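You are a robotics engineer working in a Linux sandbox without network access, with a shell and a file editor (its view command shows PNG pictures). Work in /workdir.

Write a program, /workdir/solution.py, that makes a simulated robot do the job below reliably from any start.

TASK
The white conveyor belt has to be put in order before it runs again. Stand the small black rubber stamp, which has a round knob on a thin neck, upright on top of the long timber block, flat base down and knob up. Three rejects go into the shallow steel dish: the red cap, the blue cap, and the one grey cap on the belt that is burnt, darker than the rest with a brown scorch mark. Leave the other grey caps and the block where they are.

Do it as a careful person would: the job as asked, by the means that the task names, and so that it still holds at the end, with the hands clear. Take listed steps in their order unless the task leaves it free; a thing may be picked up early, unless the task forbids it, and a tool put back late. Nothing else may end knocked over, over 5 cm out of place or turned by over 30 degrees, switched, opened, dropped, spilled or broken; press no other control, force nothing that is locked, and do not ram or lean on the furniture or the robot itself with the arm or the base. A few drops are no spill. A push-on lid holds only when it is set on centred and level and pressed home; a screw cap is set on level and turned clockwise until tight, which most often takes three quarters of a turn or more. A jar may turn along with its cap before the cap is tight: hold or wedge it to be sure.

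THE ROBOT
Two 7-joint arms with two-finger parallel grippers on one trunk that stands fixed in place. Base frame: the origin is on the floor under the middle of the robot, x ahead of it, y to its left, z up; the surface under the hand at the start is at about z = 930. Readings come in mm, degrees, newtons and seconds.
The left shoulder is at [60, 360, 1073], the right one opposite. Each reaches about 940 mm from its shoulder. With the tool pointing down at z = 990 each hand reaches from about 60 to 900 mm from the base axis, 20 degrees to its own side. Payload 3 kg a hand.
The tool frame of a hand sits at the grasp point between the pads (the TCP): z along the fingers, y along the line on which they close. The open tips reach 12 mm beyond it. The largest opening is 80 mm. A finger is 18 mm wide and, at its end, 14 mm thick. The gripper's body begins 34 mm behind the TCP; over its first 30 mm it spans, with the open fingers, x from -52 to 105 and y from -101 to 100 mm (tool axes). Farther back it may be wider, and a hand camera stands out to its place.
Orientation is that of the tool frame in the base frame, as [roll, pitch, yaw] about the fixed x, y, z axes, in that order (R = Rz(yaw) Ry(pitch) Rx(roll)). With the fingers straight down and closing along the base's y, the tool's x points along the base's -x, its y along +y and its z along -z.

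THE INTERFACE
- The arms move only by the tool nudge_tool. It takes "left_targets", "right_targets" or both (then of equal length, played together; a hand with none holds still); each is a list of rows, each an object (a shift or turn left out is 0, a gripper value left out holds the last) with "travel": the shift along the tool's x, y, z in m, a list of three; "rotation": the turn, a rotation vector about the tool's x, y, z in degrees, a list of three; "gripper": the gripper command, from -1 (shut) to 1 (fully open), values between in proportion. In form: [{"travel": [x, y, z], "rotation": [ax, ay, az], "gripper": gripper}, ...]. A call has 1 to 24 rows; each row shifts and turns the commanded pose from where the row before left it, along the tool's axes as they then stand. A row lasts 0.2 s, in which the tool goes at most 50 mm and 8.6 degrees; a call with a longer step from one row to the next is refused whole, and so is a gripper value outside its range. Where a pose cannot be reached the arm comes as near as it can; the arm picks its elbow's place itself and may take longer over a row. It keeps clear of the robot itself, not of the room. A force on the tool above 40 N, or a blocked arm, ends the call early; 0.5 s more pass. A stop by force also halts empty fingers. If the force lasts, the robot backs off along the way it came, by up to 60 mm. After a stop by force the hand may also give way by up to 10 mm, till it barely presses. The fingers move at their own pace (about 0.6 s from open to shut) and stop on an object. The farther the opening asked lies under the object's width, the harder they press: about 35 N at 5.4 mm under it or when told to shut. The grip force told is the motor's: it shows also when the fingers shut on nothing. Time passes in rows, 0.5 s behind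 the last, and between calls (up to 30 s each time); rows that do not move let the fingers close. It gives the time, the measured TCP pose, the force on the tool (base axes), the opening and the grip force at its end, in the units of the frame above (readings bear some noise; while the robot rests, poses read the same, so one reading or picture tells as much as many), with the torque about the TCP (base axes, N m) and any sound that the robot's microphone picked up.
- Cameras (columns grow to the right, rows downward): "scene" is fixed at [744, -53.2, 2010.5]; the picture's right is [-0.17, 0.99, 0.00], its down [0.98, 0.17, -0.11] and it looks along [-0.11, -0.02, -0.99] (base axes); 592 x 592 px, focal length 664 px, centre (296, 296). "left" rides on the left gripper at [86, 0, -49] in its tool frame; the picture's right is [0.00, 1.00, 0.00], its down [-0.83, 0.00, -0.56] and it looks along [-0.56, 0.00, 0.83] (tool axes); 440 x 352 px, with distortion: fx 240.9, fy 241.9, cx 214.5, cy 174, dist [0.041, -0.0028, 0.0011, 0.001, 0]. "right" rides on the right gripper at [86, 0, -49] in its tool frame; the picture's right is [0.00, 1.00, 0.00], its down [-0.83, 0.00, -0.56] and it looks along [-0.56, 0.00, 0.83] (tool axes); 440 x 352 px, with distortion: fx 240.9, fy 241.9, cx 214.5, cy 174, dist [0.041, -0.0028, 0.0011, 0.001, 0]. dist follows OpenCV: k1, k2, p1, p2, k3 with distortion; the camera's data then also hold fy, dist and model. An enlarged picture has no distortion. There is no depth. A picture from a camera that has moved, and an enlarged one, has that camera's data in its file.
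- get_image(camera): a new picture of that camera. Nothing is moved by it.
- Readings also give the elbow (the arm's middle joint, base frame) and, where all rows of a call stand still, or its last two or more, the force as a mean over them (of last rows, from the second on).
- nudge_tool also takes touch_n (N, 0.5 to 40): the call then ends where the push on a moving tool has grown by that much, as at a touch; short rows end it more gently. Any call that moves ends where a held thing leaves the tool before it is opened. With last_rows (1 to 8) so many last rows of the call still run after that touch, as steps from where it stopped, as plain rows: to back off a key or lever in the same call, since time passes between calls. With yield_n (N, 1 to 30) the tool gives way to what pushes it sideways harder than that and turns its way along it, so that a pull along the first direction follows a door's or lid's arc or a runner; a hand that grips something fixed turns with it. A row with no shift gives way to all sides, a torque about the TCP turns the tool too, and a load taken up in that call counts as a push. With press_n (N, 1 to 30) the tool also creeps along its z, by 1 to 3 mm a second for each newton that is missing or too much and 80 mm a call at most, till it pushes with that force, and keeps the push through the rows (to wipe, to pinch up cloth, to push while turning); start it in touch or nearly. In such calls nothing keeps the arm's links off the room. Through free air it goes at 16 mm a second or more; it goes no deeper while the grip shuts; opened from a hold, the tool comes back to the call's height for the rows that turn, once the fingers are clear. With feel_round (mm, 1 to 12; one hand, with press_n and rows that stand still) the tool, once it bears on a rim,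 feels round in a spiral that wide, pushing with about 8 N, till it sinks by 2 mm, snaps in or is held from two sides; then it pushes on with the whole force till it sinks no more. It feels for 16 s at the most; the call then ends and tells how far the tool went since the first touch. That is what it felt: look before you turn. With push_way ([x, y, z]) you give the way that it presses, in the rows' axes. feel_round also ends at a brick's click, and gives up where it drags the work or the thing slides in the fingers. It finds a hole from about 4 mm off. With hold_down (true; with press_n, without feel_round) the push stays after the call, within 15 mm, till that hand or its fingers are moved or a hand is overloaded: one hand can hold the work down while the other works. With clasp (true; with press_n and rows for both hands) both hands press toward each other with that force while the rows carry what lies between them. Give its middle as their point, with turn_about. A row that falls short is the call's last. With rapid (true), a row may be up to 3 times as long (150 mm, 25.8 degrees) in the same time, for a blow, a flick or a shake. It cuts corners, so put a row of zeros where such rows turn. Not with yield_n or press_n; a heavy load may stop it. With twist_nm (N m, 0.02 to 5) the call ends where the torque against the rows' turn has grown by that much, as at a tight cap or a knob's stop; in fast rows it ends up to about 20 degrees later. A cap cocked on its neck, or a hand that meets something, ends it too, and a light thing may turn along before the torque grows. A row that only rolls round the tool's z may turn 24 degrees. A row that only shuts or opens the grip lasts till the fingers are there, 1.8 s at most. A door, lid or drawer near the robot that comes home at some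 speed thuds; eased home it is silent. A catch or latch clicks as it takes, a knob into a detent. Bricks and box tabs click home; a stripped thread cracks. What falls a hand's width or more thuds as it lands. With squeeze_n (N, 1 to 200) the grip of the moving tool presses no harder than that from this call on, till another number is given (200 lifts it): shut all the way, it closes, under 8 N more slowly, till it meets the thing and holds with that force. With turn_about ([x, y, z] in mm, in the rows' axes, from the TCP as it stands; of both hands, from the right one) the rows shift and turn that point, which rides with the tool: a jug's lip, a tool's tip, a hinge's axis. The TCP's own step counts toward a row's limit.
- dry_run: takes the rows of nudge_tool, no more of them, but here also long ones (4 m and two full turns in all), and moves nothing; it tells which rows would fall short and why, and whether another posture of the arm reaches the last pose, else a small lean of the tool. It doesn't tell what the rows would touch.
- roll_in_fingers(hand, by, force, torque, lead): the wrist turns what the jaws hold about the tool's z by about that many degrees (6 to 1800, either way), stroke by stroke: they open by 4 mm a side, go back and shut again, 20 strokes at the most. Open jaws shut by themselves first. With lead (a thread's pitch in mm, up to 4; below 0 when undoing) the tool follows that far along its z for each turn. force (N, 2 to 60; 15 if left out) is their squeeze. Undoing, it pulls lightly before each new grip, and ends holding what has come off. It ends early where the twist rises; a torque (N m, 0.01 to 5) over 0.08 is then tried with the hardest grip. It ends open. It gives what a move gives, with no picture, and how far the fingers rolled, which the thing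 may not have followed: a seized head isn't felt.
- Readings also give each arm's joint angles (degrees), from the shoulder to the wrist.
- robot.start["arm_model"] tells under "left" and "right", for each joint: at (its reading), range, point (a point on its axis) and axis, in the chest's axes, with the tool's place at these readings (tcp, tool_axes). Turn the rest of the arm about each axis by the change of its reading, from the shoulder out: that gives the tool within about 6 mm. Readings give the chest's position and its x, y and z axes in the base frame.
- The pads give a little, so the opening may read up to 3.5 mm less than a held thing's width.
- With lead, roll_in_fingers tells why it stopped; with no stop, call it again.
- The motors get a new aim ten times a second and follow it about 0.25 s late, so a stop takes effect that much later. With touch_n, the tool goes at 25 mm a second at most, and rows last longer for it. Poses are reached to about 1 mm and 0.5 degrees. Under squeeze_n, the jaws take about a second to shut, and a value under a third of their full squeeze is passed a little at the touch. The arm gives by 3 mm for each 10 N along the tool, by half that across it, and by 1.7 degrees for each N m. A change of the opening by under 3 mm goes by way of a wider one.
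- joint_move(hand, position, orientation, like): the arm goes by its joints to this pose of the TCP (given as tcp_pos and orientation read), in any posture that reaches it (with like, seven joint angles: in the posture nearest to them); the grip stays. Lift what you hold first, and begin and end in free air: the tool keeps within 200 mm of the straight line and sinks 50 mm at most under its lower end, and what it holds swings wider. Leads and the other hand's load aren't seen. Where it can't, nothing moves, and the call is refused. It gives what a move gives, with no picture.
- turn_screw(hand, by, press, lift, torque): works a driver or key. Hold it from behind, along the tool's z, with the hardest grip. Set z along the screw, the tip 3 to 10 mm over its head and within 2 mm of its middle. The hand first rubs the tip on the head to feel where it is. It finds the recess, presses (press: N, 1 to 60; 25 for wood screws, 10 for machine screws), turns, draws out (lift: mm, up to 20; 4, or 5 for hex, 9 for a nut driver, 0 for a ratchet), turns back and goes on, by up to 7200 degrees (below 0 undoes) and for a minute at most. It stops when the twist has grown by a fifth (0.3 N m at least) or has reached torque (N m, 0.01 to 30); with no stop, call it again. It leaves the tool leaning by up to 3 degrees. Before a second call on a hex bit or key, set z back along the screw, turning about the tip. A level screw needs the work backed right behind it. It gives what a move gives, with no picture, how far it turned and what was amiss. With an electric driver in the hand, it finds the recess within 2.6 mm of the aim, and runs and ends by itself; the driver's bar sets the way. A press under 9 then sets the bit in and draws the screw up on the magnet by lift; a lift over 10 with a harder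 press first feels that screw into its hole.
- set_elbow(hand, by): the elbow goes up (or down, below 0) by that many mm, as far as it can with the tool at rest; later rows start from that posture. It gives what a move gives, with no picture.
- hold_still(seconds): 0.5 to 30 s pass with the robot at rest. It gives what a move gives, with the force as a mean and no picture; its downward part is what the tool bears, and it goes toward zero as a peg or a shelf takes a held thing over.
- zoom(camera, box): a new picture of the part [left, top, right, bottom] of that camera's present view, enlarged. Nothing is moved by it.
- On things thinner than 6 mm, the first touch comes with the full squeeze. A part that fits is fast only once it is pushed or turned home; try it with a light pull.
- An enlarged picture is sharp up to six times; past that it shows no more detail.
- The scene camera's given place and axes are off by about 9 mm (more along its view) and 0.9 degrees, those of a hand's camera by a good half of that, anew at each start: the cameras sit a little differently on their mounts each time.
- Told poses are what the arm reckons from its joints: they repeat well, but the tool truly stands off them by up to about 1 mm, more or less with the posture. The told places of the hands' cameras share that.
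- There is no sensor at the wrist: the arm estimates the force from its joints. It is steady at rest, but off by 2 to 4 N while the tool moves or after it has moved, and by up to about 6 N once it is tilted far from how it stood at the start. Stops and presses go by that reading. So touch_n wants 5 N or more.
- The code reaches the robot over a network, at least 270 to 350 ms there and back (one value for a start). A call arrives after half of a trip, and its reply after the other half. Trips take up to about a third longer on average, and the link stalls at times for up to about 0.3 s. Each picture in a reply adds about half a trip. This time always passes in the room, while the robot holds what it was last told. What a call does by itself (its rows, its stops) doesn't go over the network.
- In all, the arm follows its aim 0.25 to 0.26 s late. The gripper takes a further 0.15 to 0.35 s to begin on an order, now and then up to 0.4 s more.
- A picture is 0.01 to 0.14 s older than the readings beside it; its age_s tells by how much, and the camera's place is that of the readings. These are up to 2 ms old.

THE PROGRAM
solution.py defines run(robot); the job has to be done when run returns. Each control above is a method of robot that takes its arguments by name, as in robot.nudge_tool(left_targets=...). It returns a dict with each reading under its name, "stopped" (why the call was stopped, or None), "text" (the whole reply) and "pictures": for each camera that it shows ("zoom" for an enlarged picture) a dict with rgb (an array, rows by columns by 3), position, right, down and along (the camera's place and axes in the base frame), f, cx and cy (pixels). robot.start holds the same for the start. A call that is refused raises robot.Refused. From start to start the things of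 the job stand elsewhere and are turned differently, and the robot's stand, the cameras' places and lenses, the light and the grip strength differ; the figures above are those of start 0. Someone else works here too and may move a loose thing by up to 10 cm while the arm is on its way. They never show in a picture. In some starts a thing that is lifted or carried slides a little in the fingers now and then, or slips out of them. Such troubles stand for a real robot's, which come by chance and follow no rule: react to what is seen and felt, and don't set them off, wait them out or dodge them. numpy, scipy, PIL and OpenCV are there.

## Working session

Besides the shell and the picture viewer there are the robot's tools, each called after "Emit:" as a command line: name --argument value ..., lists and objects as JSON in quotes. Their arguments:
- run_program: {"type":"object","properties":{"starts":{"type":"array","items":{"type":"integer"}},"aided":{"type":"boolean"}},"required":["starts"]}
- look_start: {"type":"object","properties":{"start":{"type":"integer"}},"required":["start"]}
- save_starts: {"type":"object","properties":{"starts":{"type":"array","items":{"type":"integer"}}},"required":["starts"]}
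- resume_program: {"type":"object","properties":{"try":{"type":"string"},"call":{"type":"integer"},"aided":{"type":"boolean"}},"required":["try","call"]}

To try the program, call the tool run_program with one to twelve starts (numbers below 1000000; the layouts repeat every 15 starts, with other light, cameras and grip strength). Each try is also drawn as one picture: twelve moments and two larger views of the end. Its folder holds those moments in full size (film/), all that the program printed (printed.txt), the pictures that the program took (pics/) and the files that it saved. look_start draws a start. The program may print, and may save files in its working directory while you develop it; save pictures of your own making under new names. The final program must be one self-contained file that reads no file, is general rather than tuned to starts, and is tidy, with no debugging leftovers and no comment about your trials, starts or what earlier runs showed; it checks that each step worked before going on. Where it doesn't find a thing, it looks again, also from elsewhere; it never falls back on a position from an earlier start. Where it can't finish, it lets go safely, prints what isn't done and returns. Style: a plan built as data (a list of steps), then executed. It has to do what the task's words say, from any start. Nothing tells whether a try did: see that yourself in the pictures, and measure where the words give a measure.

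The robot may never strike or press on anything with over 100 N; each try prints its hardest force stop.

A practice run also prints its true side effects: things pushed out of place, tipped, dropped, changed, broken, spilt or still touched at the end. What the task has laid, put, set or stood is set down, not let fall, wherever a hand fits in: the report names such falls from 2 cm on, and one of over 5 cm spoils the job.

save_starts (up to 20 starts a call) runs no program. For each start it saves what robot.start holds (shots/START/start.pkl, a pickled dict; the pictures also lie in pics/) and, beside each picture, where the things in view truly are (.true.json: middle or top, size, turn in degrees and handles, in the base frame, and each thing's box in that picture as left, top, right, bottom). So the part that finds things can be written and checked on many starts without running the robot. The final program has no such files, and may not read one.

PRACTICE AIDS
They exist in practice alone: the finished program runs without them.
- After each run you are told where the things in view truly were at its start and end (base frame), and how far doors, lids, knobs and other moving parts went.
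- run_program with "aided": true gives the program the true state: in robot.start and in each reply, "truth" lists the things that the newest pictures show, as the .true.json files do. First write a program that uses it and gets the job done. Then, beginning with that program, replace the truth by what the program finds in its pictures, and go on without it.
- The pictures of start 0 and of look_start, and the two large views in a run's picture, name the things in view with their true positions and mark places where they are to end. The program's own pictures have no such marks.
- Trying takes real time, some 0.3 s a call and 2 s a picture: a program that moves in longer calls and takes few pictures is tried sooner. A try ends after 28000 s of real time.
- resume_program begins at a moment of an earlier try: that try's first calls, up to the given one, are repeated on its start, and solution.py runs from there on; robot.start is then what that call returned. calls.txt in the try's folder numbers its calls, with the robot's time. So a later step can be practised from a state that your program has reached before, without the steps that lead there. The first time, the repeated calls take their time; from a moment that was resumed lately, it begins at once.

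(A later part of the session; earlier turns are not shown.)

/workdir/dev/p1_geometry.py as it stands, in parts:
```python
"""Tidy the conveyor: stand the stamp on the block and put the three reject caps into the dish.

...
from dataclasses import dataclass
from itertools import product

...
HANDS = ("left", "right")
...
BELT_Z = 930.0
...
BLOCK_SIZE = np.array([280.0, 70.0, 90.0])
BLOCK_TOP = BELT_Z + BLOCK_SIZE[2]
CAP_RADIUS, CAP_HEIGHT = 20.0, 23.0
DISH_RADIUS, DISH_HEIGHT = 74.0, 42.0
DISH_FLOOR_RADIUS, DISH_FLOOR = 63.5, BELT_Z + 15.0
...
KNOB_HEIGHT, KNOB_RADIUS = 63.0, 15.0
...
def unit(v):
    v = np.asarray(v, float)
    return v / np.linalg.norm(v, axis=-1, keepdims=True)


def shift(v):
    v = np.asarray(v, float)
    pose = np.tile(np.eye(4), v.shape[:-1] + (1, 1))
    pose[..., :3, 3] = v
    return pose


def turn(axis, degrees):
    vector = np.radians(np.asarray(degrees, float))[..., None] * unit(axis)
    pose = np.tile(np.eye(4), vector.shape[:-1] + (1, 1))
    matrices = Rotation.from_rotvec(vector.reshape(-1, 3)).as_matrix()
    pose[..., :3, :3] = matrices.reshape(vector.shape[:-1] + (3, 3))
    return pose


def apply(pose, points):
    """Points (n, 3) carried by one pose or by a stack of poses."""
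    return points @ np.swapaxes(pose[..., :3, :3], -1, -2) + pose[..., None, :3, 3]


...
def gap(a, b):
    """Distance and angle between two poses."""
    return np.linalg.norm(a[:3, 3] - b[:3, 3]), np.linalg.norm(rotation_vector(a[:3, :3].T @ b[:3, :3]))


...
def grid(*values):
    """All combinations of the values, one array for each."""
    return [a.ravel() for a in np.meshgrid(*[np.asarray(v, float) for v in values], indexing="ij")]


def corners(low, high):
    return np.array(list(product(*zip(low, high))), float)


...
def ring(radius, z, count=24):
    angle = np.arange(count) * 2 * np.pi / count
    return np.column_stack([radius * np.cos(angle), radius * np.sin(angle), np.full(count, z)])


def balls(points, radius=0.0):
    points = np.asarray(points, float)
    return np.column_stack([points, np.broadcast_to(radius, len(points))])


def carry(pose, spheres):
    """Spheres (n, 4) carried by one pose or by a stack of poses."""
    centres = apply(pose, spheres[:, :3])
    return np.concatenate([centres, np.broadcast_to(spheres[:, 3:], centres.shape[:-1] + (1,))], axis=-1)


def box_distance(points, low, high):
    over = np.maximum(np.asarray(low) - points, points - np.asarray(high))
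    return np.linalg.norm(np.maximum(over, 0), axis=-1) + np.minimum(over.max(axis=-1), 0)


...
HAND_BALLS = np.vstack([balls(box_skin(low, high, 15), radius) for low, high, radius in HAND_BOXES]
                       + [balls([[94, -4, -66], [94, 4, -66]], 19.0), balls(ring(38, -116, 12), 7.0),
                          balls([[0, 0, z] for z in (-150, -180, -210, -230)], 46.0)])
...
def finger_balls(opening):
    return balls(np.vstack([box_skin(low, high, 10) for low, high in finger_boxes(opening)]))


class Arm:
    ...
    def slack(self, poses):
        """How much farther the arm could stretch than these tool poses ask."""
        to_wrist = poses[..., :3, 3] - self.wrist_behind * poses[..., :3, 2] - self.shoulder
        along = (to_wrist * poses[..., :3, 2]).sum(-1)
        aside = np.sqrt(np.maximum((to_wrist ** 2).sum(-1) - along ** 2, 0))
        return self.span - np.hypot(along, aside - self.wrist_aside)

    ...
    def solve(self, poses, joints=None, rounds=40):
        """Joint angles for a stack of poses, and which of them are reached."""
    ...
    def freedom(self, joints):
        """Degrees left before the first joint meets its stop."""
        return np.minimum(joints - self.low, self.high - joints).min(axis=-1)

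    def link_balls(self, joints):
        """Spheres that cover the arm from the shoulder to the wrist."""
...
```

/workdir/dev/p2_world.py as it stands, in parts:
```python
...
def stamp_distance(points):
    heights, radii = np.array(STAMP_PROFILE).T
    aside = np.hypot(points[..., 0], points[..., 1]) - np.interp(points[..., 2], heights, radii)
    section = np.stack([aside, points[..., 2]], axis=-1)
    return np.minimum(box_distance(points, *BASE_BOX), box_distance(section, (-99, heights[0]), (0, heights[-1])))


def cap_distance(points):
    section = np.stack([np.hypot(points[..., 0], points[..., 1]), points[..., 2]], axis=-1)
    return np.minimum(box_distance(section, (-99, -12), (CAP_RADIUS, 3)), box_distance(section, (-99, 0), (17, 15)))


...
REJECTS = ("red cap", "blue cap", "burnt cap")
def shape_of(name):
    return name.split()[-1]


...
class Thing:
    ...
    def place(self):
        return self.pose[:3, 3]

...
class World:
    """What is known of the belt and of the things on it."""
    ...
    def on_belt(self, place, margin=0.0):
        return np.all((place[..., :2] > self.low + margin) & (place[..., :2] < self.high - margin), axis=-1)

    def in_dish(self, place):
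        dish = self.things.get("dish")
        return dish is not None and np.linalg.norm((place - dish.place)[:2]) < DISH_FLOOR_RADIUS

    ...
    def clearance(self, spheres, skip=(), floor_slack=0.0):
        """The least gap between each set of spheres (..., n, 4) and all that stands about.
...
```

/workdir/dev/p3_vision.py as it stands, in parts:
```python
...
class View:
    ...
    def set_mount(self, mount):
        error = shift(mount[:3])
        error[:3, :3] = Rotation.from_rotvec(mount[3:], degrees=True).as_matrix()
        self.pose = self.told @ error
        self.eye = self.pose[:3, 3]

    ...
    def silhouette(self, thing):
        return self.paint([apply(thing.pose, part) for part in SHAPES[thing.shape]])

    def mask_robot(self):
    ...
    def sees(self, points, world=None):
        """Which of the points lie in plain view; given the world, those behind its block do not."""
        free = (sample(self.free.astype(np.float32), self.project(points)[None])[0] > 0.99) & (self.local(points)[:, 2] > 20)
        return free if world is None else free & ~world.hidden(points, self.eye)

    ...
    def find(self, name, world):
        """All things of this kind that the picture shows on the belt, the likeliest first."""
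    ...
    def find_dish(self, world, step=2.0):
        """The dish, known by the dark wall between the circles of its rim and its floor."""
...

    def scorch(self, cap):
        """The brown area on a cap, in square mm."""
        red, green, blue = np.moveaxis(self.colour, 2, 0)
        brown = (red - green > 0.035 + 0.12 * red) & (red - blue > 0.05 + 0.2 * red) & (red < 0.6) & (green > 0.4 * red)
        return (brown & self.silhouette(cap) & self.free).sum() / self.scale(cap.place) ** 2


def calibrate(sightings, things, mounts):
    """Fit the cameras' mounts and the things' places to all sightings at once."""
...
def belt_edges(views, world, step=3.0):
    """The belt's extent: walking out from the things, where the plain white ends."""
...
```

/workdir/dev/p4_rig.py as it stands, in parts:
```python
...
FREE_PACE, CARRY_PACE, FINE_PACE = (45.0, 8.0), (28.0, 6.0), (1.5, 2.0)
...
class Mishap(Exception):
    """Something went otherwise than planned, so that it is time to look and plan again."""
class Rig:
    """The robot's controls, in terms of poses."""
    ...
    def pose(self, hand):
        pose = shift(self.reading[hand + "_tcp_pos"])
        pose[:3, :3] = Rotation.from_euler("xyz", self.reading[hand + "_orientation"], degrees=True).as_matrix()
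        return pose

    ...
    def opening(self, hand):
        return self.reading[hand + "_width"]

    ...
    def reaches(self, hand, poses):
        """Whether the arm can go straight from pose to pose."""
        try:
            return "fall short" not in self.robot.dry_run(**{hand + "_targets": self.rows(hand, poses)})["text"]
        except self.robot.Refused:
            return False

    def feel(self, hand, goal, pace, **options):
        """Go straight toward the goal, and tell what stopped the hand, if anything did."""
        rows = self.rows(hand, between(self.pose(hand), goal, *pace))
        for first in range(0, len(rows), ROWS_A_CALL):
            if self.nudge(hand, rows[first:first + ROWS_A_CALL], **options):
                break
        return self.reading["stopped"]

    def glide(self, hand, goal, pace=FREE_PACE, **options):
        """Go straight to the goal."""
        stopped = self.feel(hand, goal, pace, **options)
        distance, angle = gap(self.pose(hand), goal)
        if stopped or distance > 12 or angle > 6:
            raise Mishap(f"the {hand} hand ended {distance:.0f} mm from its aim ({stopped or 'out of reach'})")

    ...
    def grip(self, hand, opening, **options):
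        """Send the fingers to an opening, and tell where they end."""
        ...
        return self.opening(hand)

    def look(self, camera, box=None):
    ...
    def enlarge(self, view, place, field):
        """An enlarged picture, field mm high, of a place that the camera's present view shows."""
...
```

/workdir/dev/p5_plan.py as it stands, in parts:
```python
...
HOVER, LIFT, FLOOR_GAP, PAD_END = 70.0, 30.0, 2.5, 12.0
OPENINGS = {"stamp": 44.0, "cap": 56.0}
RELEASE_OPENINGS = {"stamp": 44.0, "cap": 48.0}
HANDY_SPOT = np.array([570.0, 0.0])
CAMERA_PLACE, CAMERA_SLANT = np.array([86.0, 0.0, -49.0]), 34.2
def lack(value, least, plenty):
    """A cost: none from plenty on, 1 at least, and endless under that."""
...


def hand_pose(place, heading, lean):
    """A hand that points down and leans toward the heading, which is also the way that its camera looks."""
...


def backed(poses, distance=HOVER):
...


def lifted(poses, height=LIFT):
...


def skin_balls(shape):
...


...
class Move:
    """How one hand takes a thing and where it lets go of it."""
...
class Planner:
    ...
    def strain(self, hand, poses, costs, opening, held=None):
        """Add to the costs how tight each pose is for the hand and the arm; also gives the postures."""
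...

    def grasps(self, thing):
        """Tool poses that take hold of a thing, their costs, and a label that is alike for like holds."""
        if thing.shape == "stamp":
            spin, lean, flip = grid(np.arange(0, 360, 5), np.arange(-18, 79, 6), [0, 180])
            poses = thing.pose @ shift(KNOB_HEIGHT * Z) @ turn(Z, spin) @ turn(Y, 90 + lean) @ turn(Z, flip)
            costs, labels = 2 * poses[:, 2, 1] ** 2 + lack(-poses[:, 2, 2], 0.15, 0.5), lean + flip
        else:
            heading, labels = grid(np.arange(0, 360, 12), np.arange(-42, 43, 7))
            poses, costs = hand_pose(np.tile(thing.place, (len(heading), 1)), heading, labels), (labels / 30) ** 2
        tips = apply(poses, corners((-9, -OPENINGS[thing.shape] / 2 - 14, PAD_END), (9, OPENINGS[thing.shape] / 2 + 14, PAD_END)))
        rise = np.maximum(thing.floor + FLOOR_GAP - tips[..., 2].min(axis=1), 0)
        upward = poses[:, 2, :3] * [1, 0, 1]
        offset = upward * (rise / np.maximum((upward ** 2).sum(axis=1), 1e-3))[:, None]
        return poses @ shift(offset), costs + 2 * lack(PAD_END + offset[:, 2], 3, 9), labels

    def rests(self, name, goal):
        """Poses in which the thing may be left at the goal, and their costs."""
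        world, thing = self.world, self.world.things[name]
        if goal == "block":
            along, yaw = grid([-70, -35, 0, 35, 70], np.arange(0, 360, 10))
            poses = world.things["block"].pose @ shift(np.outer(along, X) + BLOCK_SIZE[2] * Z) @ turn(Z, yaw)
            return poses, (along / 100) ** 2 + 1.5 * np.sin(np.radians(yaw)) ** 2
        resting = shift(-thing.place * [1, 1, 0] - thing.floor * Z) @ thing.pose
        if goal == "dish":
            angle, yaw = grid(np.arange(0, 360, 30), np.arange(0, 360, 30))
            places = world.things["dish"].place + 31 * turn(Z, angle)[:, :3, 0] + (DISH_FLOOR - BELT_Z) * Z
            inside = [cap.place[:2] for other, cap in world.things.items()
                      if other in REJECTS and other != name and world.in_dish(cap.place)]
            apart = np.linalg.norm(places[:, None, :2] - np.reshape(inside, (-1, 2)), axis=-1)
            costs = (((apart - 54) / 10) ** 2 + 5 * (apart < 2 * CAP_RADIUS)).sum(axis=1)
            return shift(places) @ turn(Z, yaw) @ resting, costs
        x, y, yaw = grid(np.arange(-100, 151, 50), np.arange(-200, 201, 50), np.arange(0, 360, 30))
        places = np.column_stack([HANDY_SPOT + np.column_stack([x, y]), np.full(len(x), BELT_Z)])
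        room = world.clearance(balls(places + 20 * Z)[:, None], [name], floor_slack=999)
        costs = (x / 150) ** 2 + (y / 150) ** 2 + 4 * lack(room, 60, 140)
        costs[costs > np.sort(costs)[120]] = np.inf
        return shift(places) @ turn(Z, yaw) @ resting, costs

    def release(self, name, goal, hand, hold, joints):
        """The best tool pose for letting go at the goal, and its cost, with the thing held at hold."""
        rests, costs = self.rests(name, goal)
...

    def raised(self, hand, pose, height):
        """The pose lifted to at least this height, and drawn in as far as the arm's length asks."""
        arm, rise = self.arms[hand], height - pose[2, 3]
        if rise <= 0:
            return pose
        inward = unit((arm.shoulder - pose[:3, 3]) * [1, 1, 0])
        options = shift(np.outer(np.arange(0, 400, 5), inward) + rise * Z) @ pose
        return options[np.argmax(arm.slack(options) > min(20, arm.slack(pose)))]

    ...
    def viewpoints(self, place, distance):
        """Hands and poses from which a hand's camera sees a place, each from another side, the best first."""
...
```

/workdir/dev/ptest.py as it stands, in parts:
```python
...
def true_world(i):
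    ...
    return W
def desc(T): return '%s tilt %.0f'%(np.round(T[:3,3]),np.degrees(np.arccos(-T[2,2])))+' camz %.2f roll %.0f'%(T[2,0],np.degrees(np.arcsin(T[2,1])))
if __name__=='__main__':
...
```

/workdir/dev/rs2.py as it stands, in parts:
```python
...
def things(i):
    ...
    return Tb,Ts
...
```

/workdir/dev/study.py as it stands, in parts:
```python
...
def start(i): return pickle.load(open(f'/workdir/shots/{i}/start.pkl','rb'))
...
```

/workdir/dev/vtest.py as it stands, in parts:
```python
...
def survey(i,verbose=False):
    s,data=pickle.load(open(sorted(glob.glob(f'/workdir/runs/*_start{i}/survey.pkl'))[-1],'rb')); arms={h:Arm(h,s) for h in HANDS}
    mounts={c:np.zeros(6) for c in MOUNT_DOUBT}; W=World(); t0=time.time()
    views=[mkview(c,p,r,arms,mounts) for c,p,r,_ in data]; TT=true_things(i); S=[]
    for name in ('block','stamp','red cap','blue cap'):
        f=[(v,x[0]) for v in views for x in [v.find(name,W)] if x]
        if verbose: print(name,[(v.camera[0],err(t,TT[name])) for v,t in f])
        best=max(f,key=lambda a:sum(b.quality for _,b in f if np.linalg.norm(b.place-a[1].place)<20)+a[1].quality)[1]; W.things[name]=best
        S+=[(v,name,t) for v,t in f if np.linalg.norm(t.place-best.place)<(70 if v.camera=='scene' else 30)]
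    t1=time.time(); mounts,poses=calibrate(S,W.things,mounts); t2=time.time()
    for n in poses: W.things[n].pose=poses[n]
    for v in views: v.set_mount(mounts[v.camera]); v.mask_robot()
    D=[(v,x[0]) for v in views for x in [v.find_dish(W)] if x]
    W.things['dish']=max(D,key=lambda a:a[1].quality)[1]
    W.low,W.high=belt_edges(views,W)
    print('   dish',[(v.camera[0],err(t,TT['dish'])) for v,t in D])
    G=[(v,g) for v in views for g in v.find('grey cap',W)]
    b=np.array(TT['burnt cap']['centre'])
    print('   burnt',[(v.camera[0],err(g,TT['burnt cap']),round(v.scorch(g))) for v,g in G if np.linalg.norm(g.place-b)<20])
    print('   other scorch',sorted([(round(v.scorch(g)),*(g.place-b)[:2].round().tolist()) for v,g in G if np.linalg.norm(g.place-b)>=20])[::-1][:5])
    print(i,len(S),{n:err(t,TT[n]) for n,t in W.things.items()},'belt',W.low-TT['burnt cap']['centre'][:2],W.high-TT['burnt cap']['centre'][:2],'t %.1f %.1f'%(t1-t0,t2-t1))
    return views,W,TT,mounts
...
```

```bash
cd /workdir/dev; python3 - <<'EOF'
s=open('p5_plan.py').read()
a=s.index("    def grasps"); b=s.index("    def raised")
s=s[:a]+'''    def grasps(self, thing):
        """Tool poses that take hold of a thing, their costs, and a label that is the same for like holds."""
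        if thing.shape == "stamp":
            spin, lean, flip = grid(np.arange(0, 360, 5), np.arange(-48, 79, 6), [0, 180])
            poses = thing.pose @ shift(KNOB_HEIGHT * Z) @ turn(Z, spin) @ turn(Y, 90 + lean) @ turn(Z, flip)
            costs = 6 * poses[:, 2, 1] ** 2 + lack(-poses[:, 2, 2], 0.15, 0.5) + ((lean - 22) / 50) ** 2
            labels = lean + flip
        else:
            heading, labels = grid(np.arange(0, 360, 10), np.arange(-42, 43, 7))
            poses, costs = hand_pose(np.tile(thing.place, (len(heading), 1)), heading, labels), (labels / 30) ** 2
        wide = OPENINGS[thing.shape] / 2 + 14
        tips = apply(poses, corners((-9, -wide, PAD_END), (9, wide, PAD_END)))
        rise = np.maximum(thing.floor + FLOOR_GAP - tips[..., 2].min(axis=1), 0)
        upward = poses[:, 2, :3] * [1, 0, 1]
        offset = upward * (rise / np.maximum((upward ** 2).sum(axis=1), 1e-3))[:, None]
        return poses @ shift(offset), costs + 2 * lack(PAD_END + offset[:, 2], 3, 9), labels

    def holds(self, name):
        """The feasible holds on a thing as (cost, hand, tool pose, posture), the best first."""
        thing = self.world.things[name]
        poses, costs, labels = self.grasps(thing)
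        options = []
        for hand in HANDS:
            totals, joints = self.strain(hand, poses, costs, OPENINGS[thing.shape], name)
            bests = {np.where(labels == label, totals, np.inf).argmin() for label in np.unique(labels)}
            options += [(totals[best], hand, poses[best], joints[best]) for best in bests if np.isfinite(totals[best])]
        return sorted(options, key=lambda option: option[0])

    def spots_on_block(self):
        """Upright poses along the block's top, dearer where an arm still has to pass for a cap."""
        along, yaw = grid(np.arange(-90, 91, 30), np.arange(0, 360, 10))
        poses = self.world.things["block"].pose @ shift(np.outer(along, X) + BLOCK_SIZE[2] * Z) @ turn(Z, yaw)
        costs = (along / 100) ** 2 + 1.5 * np.sin(np.radians(yaw)) ** 2
        for name in set(REJECTS) & set(self.world.things):
            for _, hand, grasp, joints in self.holds(name)[:1]:
                arm = np.vstack([self.arms[hand].link_balls(joints[None])[0], carry(grasp, HAND_BALLS)])
                room = (stamp_distance(apply(np.linalg.inv(poses), arm[:, :3])) - arm[:, 3]).min(axis=1)
                costs += 4 * lack(room, -50, 60).clip(max=1)
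        return poses, costs

    def spots_in_dish(self, name):
        """Places on the dish's floor that leave room for the other caps."""
        radius, angle, yaw = grid([20, 32], np.arange(0, 360, 30), np.arange(0, 360, 20))
        places = self.world.things["dish"].place * [1, 1, 0] + radius[:, None] * turn(Z, angle)[:, :3, 0]
        others = [cap.place[:2] for other, cap in self.world.things.items()
                  if other in REJECTS and other != name and self.world.in_dish(cap.place)]
        apart = np.linalg.norm(places[:, None, :2] - np.reshape(others, (-1, 2)), axis=-1)
        costs = 2 * (radius < 30) + (((apart - 55) / 12) ** 2 + lack(apart, 2 * CAP_RADIUS, 50)).sum(axis=1)
        return shift(places + DISH_FLOOR * Z) @ turn(Z, yaw), costs

    def spots_on_belt(self, name):
        """Free places that both hands reach with ease."""
        offsets = np.column_stack(grid(np.arange(-100, 151, 50), np.arange(-200, 201, 50), [0]))
        room = self.world.clearance(balls(HANDY_SPOT + offsets + 20 * Z)[:, None], [name], floor_slack=999)
        costs = (offsets ** 2).sum(axis=1) / 150 ** 2 + 4 * lack(room, 60, 140)
        best, yaw = grid(np.argsort(costs)[:10], np.arange(0, 360, 20))
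        return shift(HANDY_SPOT + offsets[best.astype(int)]) @ turn(Z, yaw), costs[best.astype(int)]

    def rests(self, name, goal):
        """Poses in which a thing may be left at the goal, and their costs."""
        if goal == "block":
            return self.spots_on_block()
        thing = self.world.things[name]
        spots, costs = self.spots_in_dish(name) if goal == "dish" else self.spots_on_belt(name)
        return spots @ shift(-thing.place * [1, 1, 0] - thing.floor * Z) @ thing.pose, costs

    def release(self, name, rests, hand, hold, joints):
        """The best tool pose for letting go in one of the rests, and its cost; hold is the thing's pose in the tool."""
        poses = rests[0] @ np.linalg.inv(hold)
        costs, postures = self.strain(hand, poses, rests[1], RELEASE_OPENINGS[shape_of(name)], name)
        costs += (np.abs(postures - joints).max(axis=1) / 150) ** 2
        return poses[costs.argmin()], costs.min()

    def move(self, name, goal):
        """The best way to bring a thing to the goal in one go, or None."""
        rests, best = self.rests(name, goal), None
        for cost, hand, grasp, joints in self.holds(name):
            if best is None or cost + rests[1].min() < best.cost:
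                hold = np.linalg.inv(grasp) @ self.world.things[name].pose
                release, more = self.release(name, rests, hand, hold, joints)
                if cost + more < (np.inf if best is None else best.cost):
                    best = Move(hand, goal, grasp, release, cost + more)
        return best

'''+s[b:]
s=s.replace("HANDY_SPOT = np.array([570.0, 0.0])","HANDY_SPOT = np.array([570.0, 0.0, BELT_Z])").replace('OPENINGS = {"stamp": 44.0, "cap": 56.0}','OPENINGS = {"stamp": 42.0, "cap": 54.0}')
open('p5_plan.py','w').write(s)
s=open('p2_world.py').read()
s=s.replace("box_distance(section, (-99, -12), (CAP_RADIUS, 3)), box_distance(section, (-99, 0), (17, 15))","box_distance(section, (-99, -12), (CAP_RADIUS, 0)), box_distance(section, (-99, 0), (15, 13))")
open('p2_world.py','w').write(s)
s=open('p1_geometry.py').read()
s=s.replace("CAP_RADIUS, CAP_HEIGHT = 20.0, 23.0","CAP_RADIUS = 19.5")
open('p1_geometry.py','w').write(s)
EOF
sed -i 's/np.degrees(np.arccos(-T\[2,2\]))/np.degrees(np.arccos(np.clip(-T[2,2],-1,1)))/' ptest.py
(python3 ptest.py 2 4 6 > /tmp/a.txt 2>&1 &  python3 ptest.py 8 9 13 0 > /tmp/b.txt 2>&1; wait); cat /tmp/a.txt /tmp/b.txt
```

```text
2 stamp right block cost 6.7 [ 881. -146.  953.] tilt 15 camz 0.00 roll -15 -> [ 798.  -49. 1083.] tilt 90 camz 1.00 roll 0 1.3s
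2 red cap right dish cost 1.7 [640. -77. 946.] tilt 7 camz -0.12 roll 0 -> [ 528. -473.  961.] tilt 7 camz -0.12 roll 0 1.8s
2 blue cap right dish cost 4.4 [636. 217. 946.] tilt 14 camz -0.24 roll 0 -> [ 483. -447.  961.] tilt 14 camz -0.24 roll 0 0.9s
2 burnt cap right belt cost 0.3 [ 817. -283.  944.] tilt 0 camz -0.00 roll 0 -> [570.   0. 944.] tilt 0 camz -0.00 roll 0 0.8s
2 burnt cap right belt cost 0.1 [570.   0. 944.] tilt 0 camz -0.00 roll 0 -> [570.   0. 944.] tilt 0 camz -0.00 roll -0 1.4s
2 burnt cap right belt cost 0.1 [570.  -0. 944.] tilt 0 camz -0.00 roll 0 -> [570.   0. 944.] tilt 0 camz -0.00 roll 0 1.4s
4 stamp right block cost 6.3 [ 575. -123.  953.] tilt 15 camz 0.00 roll 15 -> [ 611.  -13. 1083.] tilt 90 camz 1.00 roll 0 1.2s
4 red cap right dish cost 2.5 [627. -95. 946.] tilt 14 camz -0.24 roll 0 -> [ 627. -476.  961.] tilt 14 camz -0.24 roll 0 1.6s
4 blue cap left belt cost 1.4 [704. 245. 944.] tilt 0 camz -0.00 roll 0 -> [620. 150. 944.] tilt 0 camz -0.00 roll 0 0.7s
4 blue cap right dish cost 1.1 [620. 150. 944.] tilt 0 camz -0.00 roll 0 -> [ 655. -428.  960.] tilt 0 camz -0.00 roll -0 1.3s
4 burnt cap right dish cost 2.2 [ 867. -233.  946.] tilt 14 camz 0.24 roll 0 -> [ 599. -428.  961.] tilt 14 camz 0.24 roll -0 0.3s
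6 stamp left block cost 1.1 [691.  85. 947.] tilt 24 camz -0.41 roll 0 -> [ 666.  -36. 1083.] tilt 66 camz 0.91 roll 0 1.8s
6 red cap right dish cost 0.6 [ 730. -175.  944.] tilt 0 camz -0.00 roll 0 -> [ 788. -471.  960.] tilt 0 camz -0.00 roll -0 2.1s
6 blue cap left belt cost 4.5 [928. 191. 947.] tilt 35 camz 0.57 roll 0 -> [670. 150. 947.] tilt 35 camz 0.57 roll 0 0.3s
6 blue cap right dish cost 1.7 [670. 150. 946.] tilt 7 camz -0.12 roll 0 -> [ 728. -487.  961.] tilt 7 camz -0.12 roll -0 0.9s
6 burnt cap right dish cost 4.9 [ 917. -283.  947.] tilt 28 camz 0.47 roll 0 -> [ 760. -519.  962.] tilt 28 camz 0.47 roll 0 0.1s
8 stamp left block cost 3.9 [625. 265. 949.] tilt 13 camz -0.21 roll 5 -> [ 675.  127. 1083.] tilt 78 camz 0.98 roll -0 1.5s
8 red cap right dish cost 0.6 [ 630. -107.  944.] tilt 0 camz -0.00 roll 0 -> [ 689. -325.  960.] tilt 0 camz -0.00 roll -0 2.3s
8 blue cap left belt cost 4.5 [893. 180. 947.] tilt 21 camz 0.36 roll 0 -> [620. -50. 947.] tilt 21 camz 0.36 roll 0 0.2s
8 blue cap right dish cost 0.7 [620. -50. 944.] tilt 0 camz -0.00 roll 0 -> [ 745. -325.  960.] tilt 0 camz -0.00 roll 0 1.0s
8 burnt cap right dish cost 1.7 [ 867. -233.  946.] tilt 14 camz 0.24 roll 0 -> [ 717. -373.  961.] tilt 14 camz 0.24 roll -0 0.3s
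9 stamp left block cost 2.2 [872. 270. 952.] tilt 16 camz -0.20 roll 10 -> [ 842.  143. 1083.] tilt 78 camz 0.98 roll 0 1.9s
9 red cap right dish cost 0.6 [ 704. -105.  944.] tilt 0 camz -0.00 roll 0 -> [ 574. -230.  960.] tilt 0 camz -0.00 roll 0 2.3s
9 blue cap right dish cost 1.1 [533. 150. 946.] tilt 7 camz -0.12 roll 0 -> [ 514. -214.  961.] tilt 7 camz -0.12 roll 0 1.5s
9 burnt cap right dish cost 3.6 [ 817. -183.  946.] tilt 14 camz 0.24 roll 0 -> [ 542. -262.  961.] tilt 14 camz 0.24 roll 0 0.3s
13 stamp NO PLAN 1.6s
13 red cap left dish cost 0.5 [654. -59. 944.] tilt 0 camz -0.00 roll 0 -> [ 546. -179.  960.] tilt 0 camz -0.00 roll 0 3.6s
13 blue cap left dish cost 0.6 [600. 198. 944.] tilt 0 camz -0.00 roll 0 -> [ 498. -151.  960.] tilt 0 camz -0.00 roll 0 1.6s
13 burnt cap right dish cost 2.0 [ 767. -133.  944.] tilt 0 camz -0.00 roll 0 -> [ 498. -207.  960.] tilt 0 camz -0.00 roll -0 0.4s
0 stamp left block cost 0.9 [765. 153. 945.] tilt 6 camz -0.10 roll 0 -> [ 785.   34. 1083.] tilt 84 camz 0.99 roll 0 2.6s
0 red cap right dish cost 0.7 [ 697. -118.  944.] tilt 0 camz -0.00 roll 0 -> [ 500. -351.  960.] tilt 0 camz -0.00 roll -0 1.7s
0 blue cap right dish cost 0.9 [548. 214. 944.] tilt 0 camz -0.00 roll 0 -> [ 472. -399.  960.] tilt 0 camz -0.00 roll 0 1.4s
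0 burnt cap right dish cost 1.0 [ 717. -283.  946.] tilt 7 camz -0.12 roll 0 -> [ 444. -351.  961.] tilt 7 camz -0.12 roll 0 0.5s
```

```bash
cd /workdir/dev; cat > /tmp/d.py <<'EOF'
import sys; sys.path.insert(0,'/workdir/dev')
from ptest import *
W=true_world(2); P=Planner({h:Arm(h,start(2)) for h in HANDS},W); print(W.things['dish'].place,W.low)
W.things['red cap'].pose=shift([528,-473,956.3]); W.things['blue cap'].pose=shift([483,-447,956.3])
sp,c=P.spots_in_dish('burnt cap'); ok=np.isfinite(c); print(np.unique(np.c_[sp[ok,:2,3],c[ok]].round(1),axis=0))
arm=P.arms['right']
h,l=grid(np.arange(0,360,20),[-28,-14,0,14,28]); poses=hand_pose(np.tile([480,-501,961.],(len(h),1)),h,l)
cf=W.clearance(carry(poses,finger_balls(48)),['burnt cap'],30); cb=W.clearance(carry(poses,HAND_BALLS),['burnt cap']); q,ok=arm.solve(poses); cl=W.clearance(arm.link_balls(q)[:,3:])
for k in np.argsort(-np.minimum(cf,cb))[:10]: print(h[k],l[k],np.round([cf[k],cb[k],cl[k],ok[k],arm.freedom(q[k])],1))
W=true_world(13); P=Planner({h:Arm(h,start(13)) for h in HANDS},W); th=W.things['stamp']; print(th.pose.round(2))
poses,costs,labels=P.grasps(th); arm=P.arms['left']; a=np.isfinite(costs); poses,costs,labels=poses[a],costs[a],labels[a]
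sl=np.min([arm.slack(s) for s in (poses,backed(poses),lifted(poses))],axis=0)
cf=W.clearance(carry(poses,finger_balls(42)),['stamp'],30); cb=W.clearance(carry(poses,HAND_BALLS),['stamp']); ch=W.clearance(carry(backed(poses,35),HAND_BALLS),['stamp'])
sc=np.minimum(np.minimum(sl,cb),ch)
for k in np.argsort(-sc)[:8]:
    q,ok=arm.solve(poses[k][None]); print(labels[k],desc(poses[k]),np.round([arm.slack(poses[k]),sl[k],cf[k],cb[k],ch[k],costs[k],ok[0],arm.freedom(q)[0],W.clearance(arm.link_balls(q)[:,3:])[0]],1))
EOF
python3 /tmp/d.py
```

```text
[ 500. -457.  930.] [ 425. -808.]
[]
180.0 28.0 [-1.9  7.3 61.3  1.  17. ]
160.0 28.0 [-2.5 10.7 67.6  1.  29.9]
200.0 0.0 [-2.5  0.9 50.9  0.   2. ]
180.0 14.0 [-2.9 15.4 61.9  1.  14.8]
200.0 14.0 [-3.   9.8 56.2  0.   2. ]
180.0 0.0 [-3.2  3.  51.   1.  10.5]
160.0 0.0 [-4.2  0.9 51.   1.  27.9]
160.0 14.0 [-4.8 11.8 65.9  1.  30.1]
200.0 28.0 [-5.1 -8.8 52.5  1.   4.2]
40.0 -28.0 [-1.6 -9.1 42.7  1.  40.6]
[[-2.0000e-02  0.0000e+00  1.0000e+00  8.4301e+02]
 [ 1.0000e+00  0.0000e+00  2.0000e-02  7.3320e+01]
 [ 0.0000e+00  1.0000e+00 -0.0000e+00  9.4500e+02]
 [ 0.0000e+00  0.0000e+00  0.0000e+00  1.0000e+00]]
156.0 [906.  76. 953.] tilt 26 camz 0.40 roll 10 [ -4.1  -5.8  32.5   6.6   0.1   2.1   0.   12.8 -70.2]
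150.0 [906.  76. 953.] tilt 31 camz 0.49 roll 10 [ 9.9  8.8 32.5  1.7 -9.   2.3  1.  35.   5.6]
150.0 [906.  75. 950.] tilt 30 camz 0.50 roll 5 [ 5.5  4.4 32.5  1.7 -9.8  1.3  1.  32.5 -9.8]
150.0 [906.  74. 950.] tilt 30 camz 0.50 roll -5 [ -3.9  -5.3  32.5   1.7  -9.8   1.3   0.   23.4 -52.6]
150.0 [906.  74. 947.] tilt 30 camz 0.50 roll 0 [  1.   -0.2  32.5   1.7 -10.3   1.1   1.   26.9 -35.8]
156.0 [906.  75. 950.] tilt 24 camz 0.41 roll 5 [ -8.9 -10.8  32.5   6.6  -0.6   1.1   0.    8.7 -86. ]
150.0 [906.  73. 953.] tilt 31 camz 0.49 roll -10 [ -9.3 -10.9  32.5   1.7  -9.    2.3   0.    8.6 -91.4]
156.0 [906.  74. 947.] tilt 24 camz 0.41 roll 0 [-13.9 -15.7  32.5   6.6  -2.    0.8   0.   16.1 -65.9]
```

```bash
cd /workdir/dev; python3 - <<'EOF'
s=open('p5_plan.py').read()
a=s.index("    def spots_in_dish"); b=s.index("    def spots_on_belt")
s=s[:a]+'''    def spots_in_dish(self, name):
        """Three places side by side, none toward the belt's nearest edge; failing those, any other or on top."""
        world, dish = self.world, self.world.things["dish"].place
        edge = (180, 270, 0, 90)[np.argmin(np.r_[dish[:2] - world.low, world.high - dish[:2]])]
        places = np.vstack([ring(32, 0, 12), ring(20, 0, 6), ring(20, CAP_HEIGHT, 6)])
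        places = apply(shift([*dish[:2], DISH_FLOOR]) @ turn(Z, edge + 60), places)
        costs = np.r_[3.0 * (np.arange(12) % 4 > 0), np.full(6, 4.0), np.full(6, 12.0)]
        for other in set(REJECTS) & set(world.things) - {name}:
            costs[:18] += lack(np.linalg.norm((places[:18] - world.things[other].place)[:, :2], axis=1), 2 * CAP_RADIUS, 50)
        spot, yaw = grid(np.arange(len(places)), np.arange(0, 360, 20))
        return shift(places[spot.astype(int)]) @ turn(Z, yaw), costs[spot.astype(int)]

'''+s[b:]
open('p5_plan.py','w').write(s)
s=open('p1_geometry.py').read()
s=s.replace("CAP_RADIUS = 19.5","CAP_RADIUS, CAP_HEIGHT = 19.5, 23.0")
open('p1_geometry.py','w').write(s)
EOF
cat > p6_job.py <<'EOF'
from p5_plan import *


# ---------------------------------------------------------------- doing the job

SAFE_HEIGHT = 1210.0
PARK = ((330, 540, 1320), 0, 0)
LOOKOUTS = (((660, 20, 1210), 60, -8), ((560, 130, 1270), -10, -10), ((700, 190, 1250), -90, -10),
            ((800, 90, 1250), -175, -30), ((520, 420, 1230), 170, -20))
WIDTHS = {"stamp": (22.0, 35.0), "cap": (15.0, 44.0)}
LANDMARKS = ("block", "stamp", "red cap", "blue cap")
LEAST_SCORCH = 20.0
ATTEMPTS = 8


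def mirrored(hand, place, heading, lean):
    side = 1.0 if hand == "left" else -1.0
    return hand_pose(np.multiply(place, [1, side, 1]), side * heading, lean)


def apart(a, b):
    return np.linalg.norm(a.place - b.place)


class Worker:
    def __init__(self, robot):
        self.rig, self.world = Rig(robot), World()
        self.planner = Planner(self.rig.arms, self.world)
        self.held = {}
        self.mislaid = set()

    # ---- getting about

    def travel(self, hand, goal, onward=()):
        """Bring the hand to the goal: low and straight where that is clear, else by the joints from high up."""
        rig, planner = self.rig, self.planner
        for other in HANDS:
            if other != hand and other not in self.held:
                self.park(other)
        start = rig.pose(hand)
        name, hold = self.held.get(hand, (None, None))
        distance, angle = gap(start, goal)
        if name or (distance < 160 and angle < 50):
            spheres = [HAND_BALLS, finger_balls(rig.opening(hand))] + ([carry(hold, skin_balls(shape_of(name)))] if name else [])
            route = planner.route(hand, start, goal, np.vstack(spheres), [name])
            if route is not None and rig.reaches(hand, np.array([*route, *onward])):
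                for stop in route:
                    rig.glide(hand, stop, CARRY_PACE if name else FREE_PACE)
                return
        self.swing(hand, goal)

    def swing(self, hand, goal):
        rig, arm = self.rig, self.rig.arms[hand]
        posture = arm.solve(goal[None])[0]
        for height in (SAFE_HEIGHT, SAFE_HEIGHT + 110):
            if rig.pose(hand)[2, 3] < height - 10:
                rig.glide(hand, self.planner.raised(hand, rig.pose(hand), height))
            above = self.planner.raised(hand, goal, height)
            if rig.swing(hand, above, arm.solve(above[None], posture)[0][0]):
                if above is not goal:
                    rig.glide(hand, goal)
                return
        raise Mishap(f"the {hand} arm finds no way to its goal")

    def park(self, hand):
        if gap(self.rig.pose(hand), mirrored(hand, *PARK))[0] > 20:
            self.swing(hand, mirrored(hand, *PARK))

    # ---- looking

    def overviews(self):
        """Pictures of the whole belt: from the scene camera, then from each hand at its lookouts."""
        for hand in HANDS:
            self.park(hand)
        yield self.rig.look("scene")
        for hand, lookout in product(HANDS, LOOKOUTS):
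            try:
                self.travel(hand, mirrored(hand, *lookout))
            except Mishap:
                continue
            yield self.rig.look(hand)

    def close_ups(self, place, distance=230.0):
        """Pictures of one place, each from another side."""
        for hand, pose in self.planner.viewpoints(place, distance):
            self.travel(hand, pose)
            yield self.rig.look(hand)

    def survey(self):
        """Find the things and the belt's edges, and learn how the cameras sit."""
        world, sightings = self.world, []
        views = list(self.overviews())
        for name in LANDMARKS:
            found = [(view, thing) for view in views for thing in view.find(name, world)[:1]]
            if found:
                best = max((thing for _, thing in found),
                           key=lambda one: one.quality + sum(two.quality for _, two in found if apart(one, two) < 20))
                world.things[name] = best
                sightings += [(view, name, thing) for view, thing in found
                              if apart(thing, best) < (70 if view.camera == "scene" else 30)]
        if not sightings:
            raise Mishap("nothing is seen on the belt")
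        self.rig.mounts, poses = calibrate(sightings, world.things, self.rig.mounts)
        for name, pose in poses.items():
            world.things[name].pose = pose
        for view in views:
            view.set_mount(self.rig.mounts[view.camera])
            view.mask_robot()
        dishes = [dish for view in views for dish in view.find_dish(world)]
        if dishes:
            world.things["dish"] = max(dishes, key=lambda dish: dish.quality)
        world.low, world.high = belt_edges(views, world)
        world.greys = grey_caps(views, world)

    def pick_out_burnt_cap(self):
        """Look closely at the grey caps, the darkest first, till one shows the scorch mark."""
        world = self.world
        for hand in HANDS:
            self.park(hand)
        scene = self.rig.look("scene")
        doubtful = list(world.greys)
        for cap in world.greys:
            if any(cap is other for other in doubtful) and scene.sees(cap.place + ring(25, 0, 8), world).all():
                close = self.rig.enlarge(scene, cap.place, 170)
                doubtful = [other for other in doubtful if not close.sees(other.place + ring(25, 0, 8), world).all()]
                if self.spot("burnt cap", close):
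                    return
        for cap in doubtful + world.greys:
            view = next(self.close_ups(cap.place), None)
            if view and self.spot("burnt cap", self.rig.enlarge(view, cap.place, 120)):
                return
        raise Mishap("no grey cap shows a scorch mark")

    def spot(self, name, view):
        """Take a thing's place from a picture, if the picture shows it."""
        world = self.world
        if name == "dish":
            found = [dish for dish in view.find_dish(world) if dish.quality > 0.35]
        elif name == "burnt cap":
            found = view.find("grey cap", world)
            scorched = sorted((cap for cap in found if view.scorch(cap) > LEAST_SCORCH), key=view.scorch, reverse=True)
            strays = [cap for cap in found if all(apart(cap, grey) > 25 for grey in world.greys)]
            known = [cap for cap in strays if name in self.mislaid or (name in world.things and apart(cap, world.things[name]) < 20)]
            found = scorched or known
            if found:
                world.greys = [grey for grey in world.greys if apart(grey, found[0]) > 20]
        else:
            found = view.find(name, world)
        if found:
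            world.things[name] = found[0]
            self.mislaid.discard(name)
        return bool(found)

    def search(self, name):
        """Look for a thing where it was last known, then all over the belt."""
        last = self.world.things.get(name)
        views = chain(islice(self.close_ups(last.place, 300.0), 2) if last else [], self.overviews())
        if not any(self.spot(name, view) for view in views):
            raise Mishap(f"the {name} is not found")

    # ---- handling

    def take(self, name, move):
        """Grip and lift a thing. Tells False, with nothing touched, where it lies otherwise than planned for."""
        rig, hand, planned = self.rig, move.hand, self.world.things[name]
        rig.grip(hand, OPENINGS[planned.shape])
        self.travel(hand, backed(move.grasp), [move.grasp])
        if not self.spot(name, rig.look(hand)):
            self.search(name)
            return False
        seen = self.world.things[name]
        if seen.rest != planned.rest or max(gap(seen.pose, planned.pose)) > 10:
            return False
        grasp = seen.pose @ np.linalg.inv(planned.pose) @ move.grasp
        rig.glide(hand, backed(grasp, 30))
        rig.glide(hand, grasp, (5.0, 4.0), touch_n=10)
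        width = rig.grip(hand, 0)
        print('gripped', name, width, gap(rig.pose(hand), grasp))
        least, most = WIDTHS[seen.shape]
        if not least < width < most:
            raise Mishap(f"the fingers shut to {width:.0f} mm on the {name}")
        hold = np.linalg.inv(rig.pose(hand)) @ seen.pose
        self.held[hand] = name, hold
        rig.glide(hand, lifted(grasp), (8.0, 4.0))
        self.check_hold(hand)
        return True

    def check_hold(self, hand):
        name = self.held[hand][0]
        if self.rig.opening(hand) < WIDTHS[shape_of(name)][0] - 10:
            raise Mishap(f"the {name} has slipped from the fingers")

    def deliver(self, hand, goal):
        """Carry the held thing to the goal, set it down there and draw the hand back."""
        rig, planner = self.rig, self.planner
        name, hold = self.held[hand]
        for _ in range(3):
            release, cost = planner.release(name, planner.rests(name, goal), hand, hold, rig.joints(hand))
            if not np.isfinite(cost):
                raise Mishap(f"there is no way to leave the {name} at the {goal}")
            if goal == "belt":
                break
            self.travel(hand, planner.raised(hand, release, release[2, 3] + 90), [lifted(release), release])
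            self.check_hold(hand)
            before = self.world.things[goal]
            if not self.spot(goal, rig.look(hand)):
                print('goal not seen')
                break
            print('goal moved', gap(before.pose, self.world.things[goal].pose))
            if apart(before, self.world.things[goal]) < 5:
                self.world.things[goal] = before
                break
        self.travel(hand, lifted(release), [release])
        self.set_down(hand, release)

    def set_down(self, hand, release):
        rig = self.rig
        name, hold = self.held[hand]
        rig.glide(hand, lifted(release, 12), (6.0, 4.0), touch_n=8)
        self.check_hold(hand)
        touched = rig.feel(hand, lifted(release, -8), FINE_PACE, touch_n=5)
        print('set down', name, touched, rig.pose(hand)[:3, 3] - release[:3, 3], rig.reading[hand + '_contact_force'], rig.opening(hand))
        self.check_hold(hand)
        rig.grip(hand, RELEASE_OPENINGS[shape_of(name)])
        del self.held[hand]
        self.world.things[name].pose = release @ hold
        rig.glide(hand, backed(release, 30), (8.0, 4.0))
        rig.glide(hand, backed(release))

    def recover(self):
        """After a mishap: put down what a hand still holds, and bring low hands up."""
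        rig = self.rig
        for hand in HANDS:
            if hand in self.held:
                name, hold = self.held[hand]
                try:
                    self.check_hold(hand)
                    self.deliver(hand, "belt")
                except Mishap:
                    self.held.pop(hand, None)
                    self.world.things[name].pose[:2, 3] = rig.pose(hand)[:2, 3]
                    self.mislaid.add(name)
            if rig.pose(hand)[2, 3] < SAFE_HEIGHT - 100:
                rig.grip(hand, max(rig.opening(hand), 48))
                rig.feel(hand, backed(rig.pose(hand), 50), CARRY_PACE)

    def arrived(self, name, goal):
        thing = self.world.things[name]
        if goal == "dish":
            return self.world.in_dish(thing.place)
        return thing.rest == "standing" and thing.floor == BLOCK_TOP

    def bring(self, name, goal):
        """One try at bringing a thing to its goal, by way of the belt if need be; tells whether it is there."""
        for needed in (name, goal):
            if needed not in self.world.things or needed in self.mislaid:
                self.search(needed)
        if not self.arrived(name, goal):
            move = self.planner.move(name, goal) or self.planner.move(name, "belt")
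            if move is None:
                raise Mishap(f"no hand can take hold of the {name}")
            print('move', name, move.hand, move.goal, move.cost)
            if self.take(name, move):
                self.deliver(move.hand, move.goal)
                if not self.spot(name, self.rig.look(move.hand)):
                    self.search(name)
        return self.arrived(name, goal)

    def stow(self):
        for hand in HANDS:
            self.park(hand)


@dataclass
class Step:
    what: str
    action: object
    arguments: tuple = ()


PLAN = [
    Step("survey the belt", Worker.survey),
    Step("pick out the burnt cap", Worker.pick_out_burnt_cap),
    Step("stand the stamp on the block", Worker.bring, ("stamp", "block")),
    Step("put the red cap into the dish", Worker.bring, ("red cap", "dish")),
    Step("put the blue cap into the dish", Worker.bring, ("blue cap", "dish")),
    Step("put the burnt cap into the dish", Worker.bring, ("burnt cap", "dish")),
    Step("draw the hands clear", Worker.stow),
]


def execute(worker, step):
    for _ in range(ATTEMPTS):
        try:
            if step.action(worker, *step.arguments) is not False:
                return True
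        except Mishap as mishap:
            print(f"{step.what}: {mishap}")
            worker.recover()
    return False


def run(robot):
    worker = Worker(robot)
    undone = [step.what for step in PLAN if not execute(worker, step)]
    print("Not done: " + "; ".join(undone) if undone else "All done.")
EOF
sed -i 's/^from itertools import product/from itertools import chain, islice, product/' p1_geometry.py
cat >> p3_vision.py <<'EOF'


def grey_caps(views, world):
    """The grey caps on the belt that two pictures agree on or one shows well, the darkest first."""
    found = [(cap, view) for view in views for cap in view.find("grey cap", world)
             if world.on_belt(cap.place, 25) and cap.floor == BELT_Z
             and all(thing.distance(cap.place[None])[0] > 12 for thing in world.things.values())]
    found.sort(key=lambda pair: pair[0].quality * unit(pair[0].place - pair[1].eye)[2])
    caps = []
    while found:
        alike = [np.linalg.norm(cap.place - found[0][0].place) < 25 for cap, _ in found]
        group = [pair for pair, same in zip(found, alike) if same]
        found = [pair for pair, same in zip(found, alike) if not same]
        if sum(cap.quality for cap, _ in group) > 0.85:
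            caps.append((np.median([view.shade(cap) for cap, view in group]), group[0][0]))
    return [cap for _, cap in sorted(caps, key=lambda pair: pair[0])]
EOF
python3 - <<'EOF'
s=open('/workdir/dev/p3_vision.py').read()
s=s.replace('''    def scorch(self, cap):''','''    def shade(self, cap):
        return self.colour[self.silhouette(cap)].mean()

    def scorch(self, cap):''')
open('/workdir/dev/p3_vision.py','w').write(s)
EOF
cat > /tmp/d.py <<'EOF'
import sys; sys.path.insert(0,'/workdir/dev')
from vtest import *
for i in range(8):
    views,W,TT,m=pickle.load(open(f'/tmp/cal{i}.pkl','rb')); t0=time.time()
    for t in W.things.values(): t.floor=930.
    G=grey_caps(views,W); b=np.array(TT['burnt cap']['centre'])
    print(i,len(G),[tuple(int(v) for v in (g.place-b)[:2].round()) for g in G],round(time.time()-t0))
EOF
python3 /tmp/d.py
```

```text
0 10 [(221, -54), (1, -1), (102, 18), (335, -64), (-3, -96), (218, 15), (217, 105), (330, 19), (103, -89), (331, 107)] 2
1 6 [(221, 13), (2, -3), (-2, -97), (220, 103), (105, -91), (103, 17)] 2
2 9 [(321, 109), (222, -53), (326, -54), (218, 105), (1, -1), (105, -88), (219, 15), (-1, -96), (102, 18)] 2
3 10 [(2, -2), (222, -55), (219, 104), (-2, -96), (219, 14), (103, 18), (331, 18), (104, -90), (334, -61), (331, 107)] 2
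4 7 [(0, -96), (221, 104), (222, 15), (3, -1), (225, -54), (105, 18), (108, -89)] 2
5 9 [(-4, -94), (220, -54), (0, -1), (330, 107), (217, 15), (101, 19), (329, 18), (217, 104), (102, -88)] 2
6 10 [(-2, -97), (106, -90), (222, -55), (1, -2), (219, 14), (103, 18), (219, 104), (332, 17), (337, -66), (335, 106)] 2
7 10 [(-3, -94), (216, 106), (220, -52), (216, 17), (330, 109), (328, 20), (1, -1), (100, 20), (105, -87), (334, -62)] 2
```

```bash
cd /workdir/dev; cat > build.py <<'EOF'
import re,sys,glob
parts=sorted(glob.glob('/workdir/dev/p[0-9]_*.py'))
text=''.join(re.sub(r'^from p\d_\w+ import \*\n','',open(p).read()) for p in parts)
if len(sys.argv)>1: text+='\n\n'+open(sys.argv[1]).read()
open('/workdir/solution.py','w').write(text); compile(text,'s','exec'); print(len(text.splitlines()),'lines')
EOF
python3 build.py
```

```text
1255 lines
```

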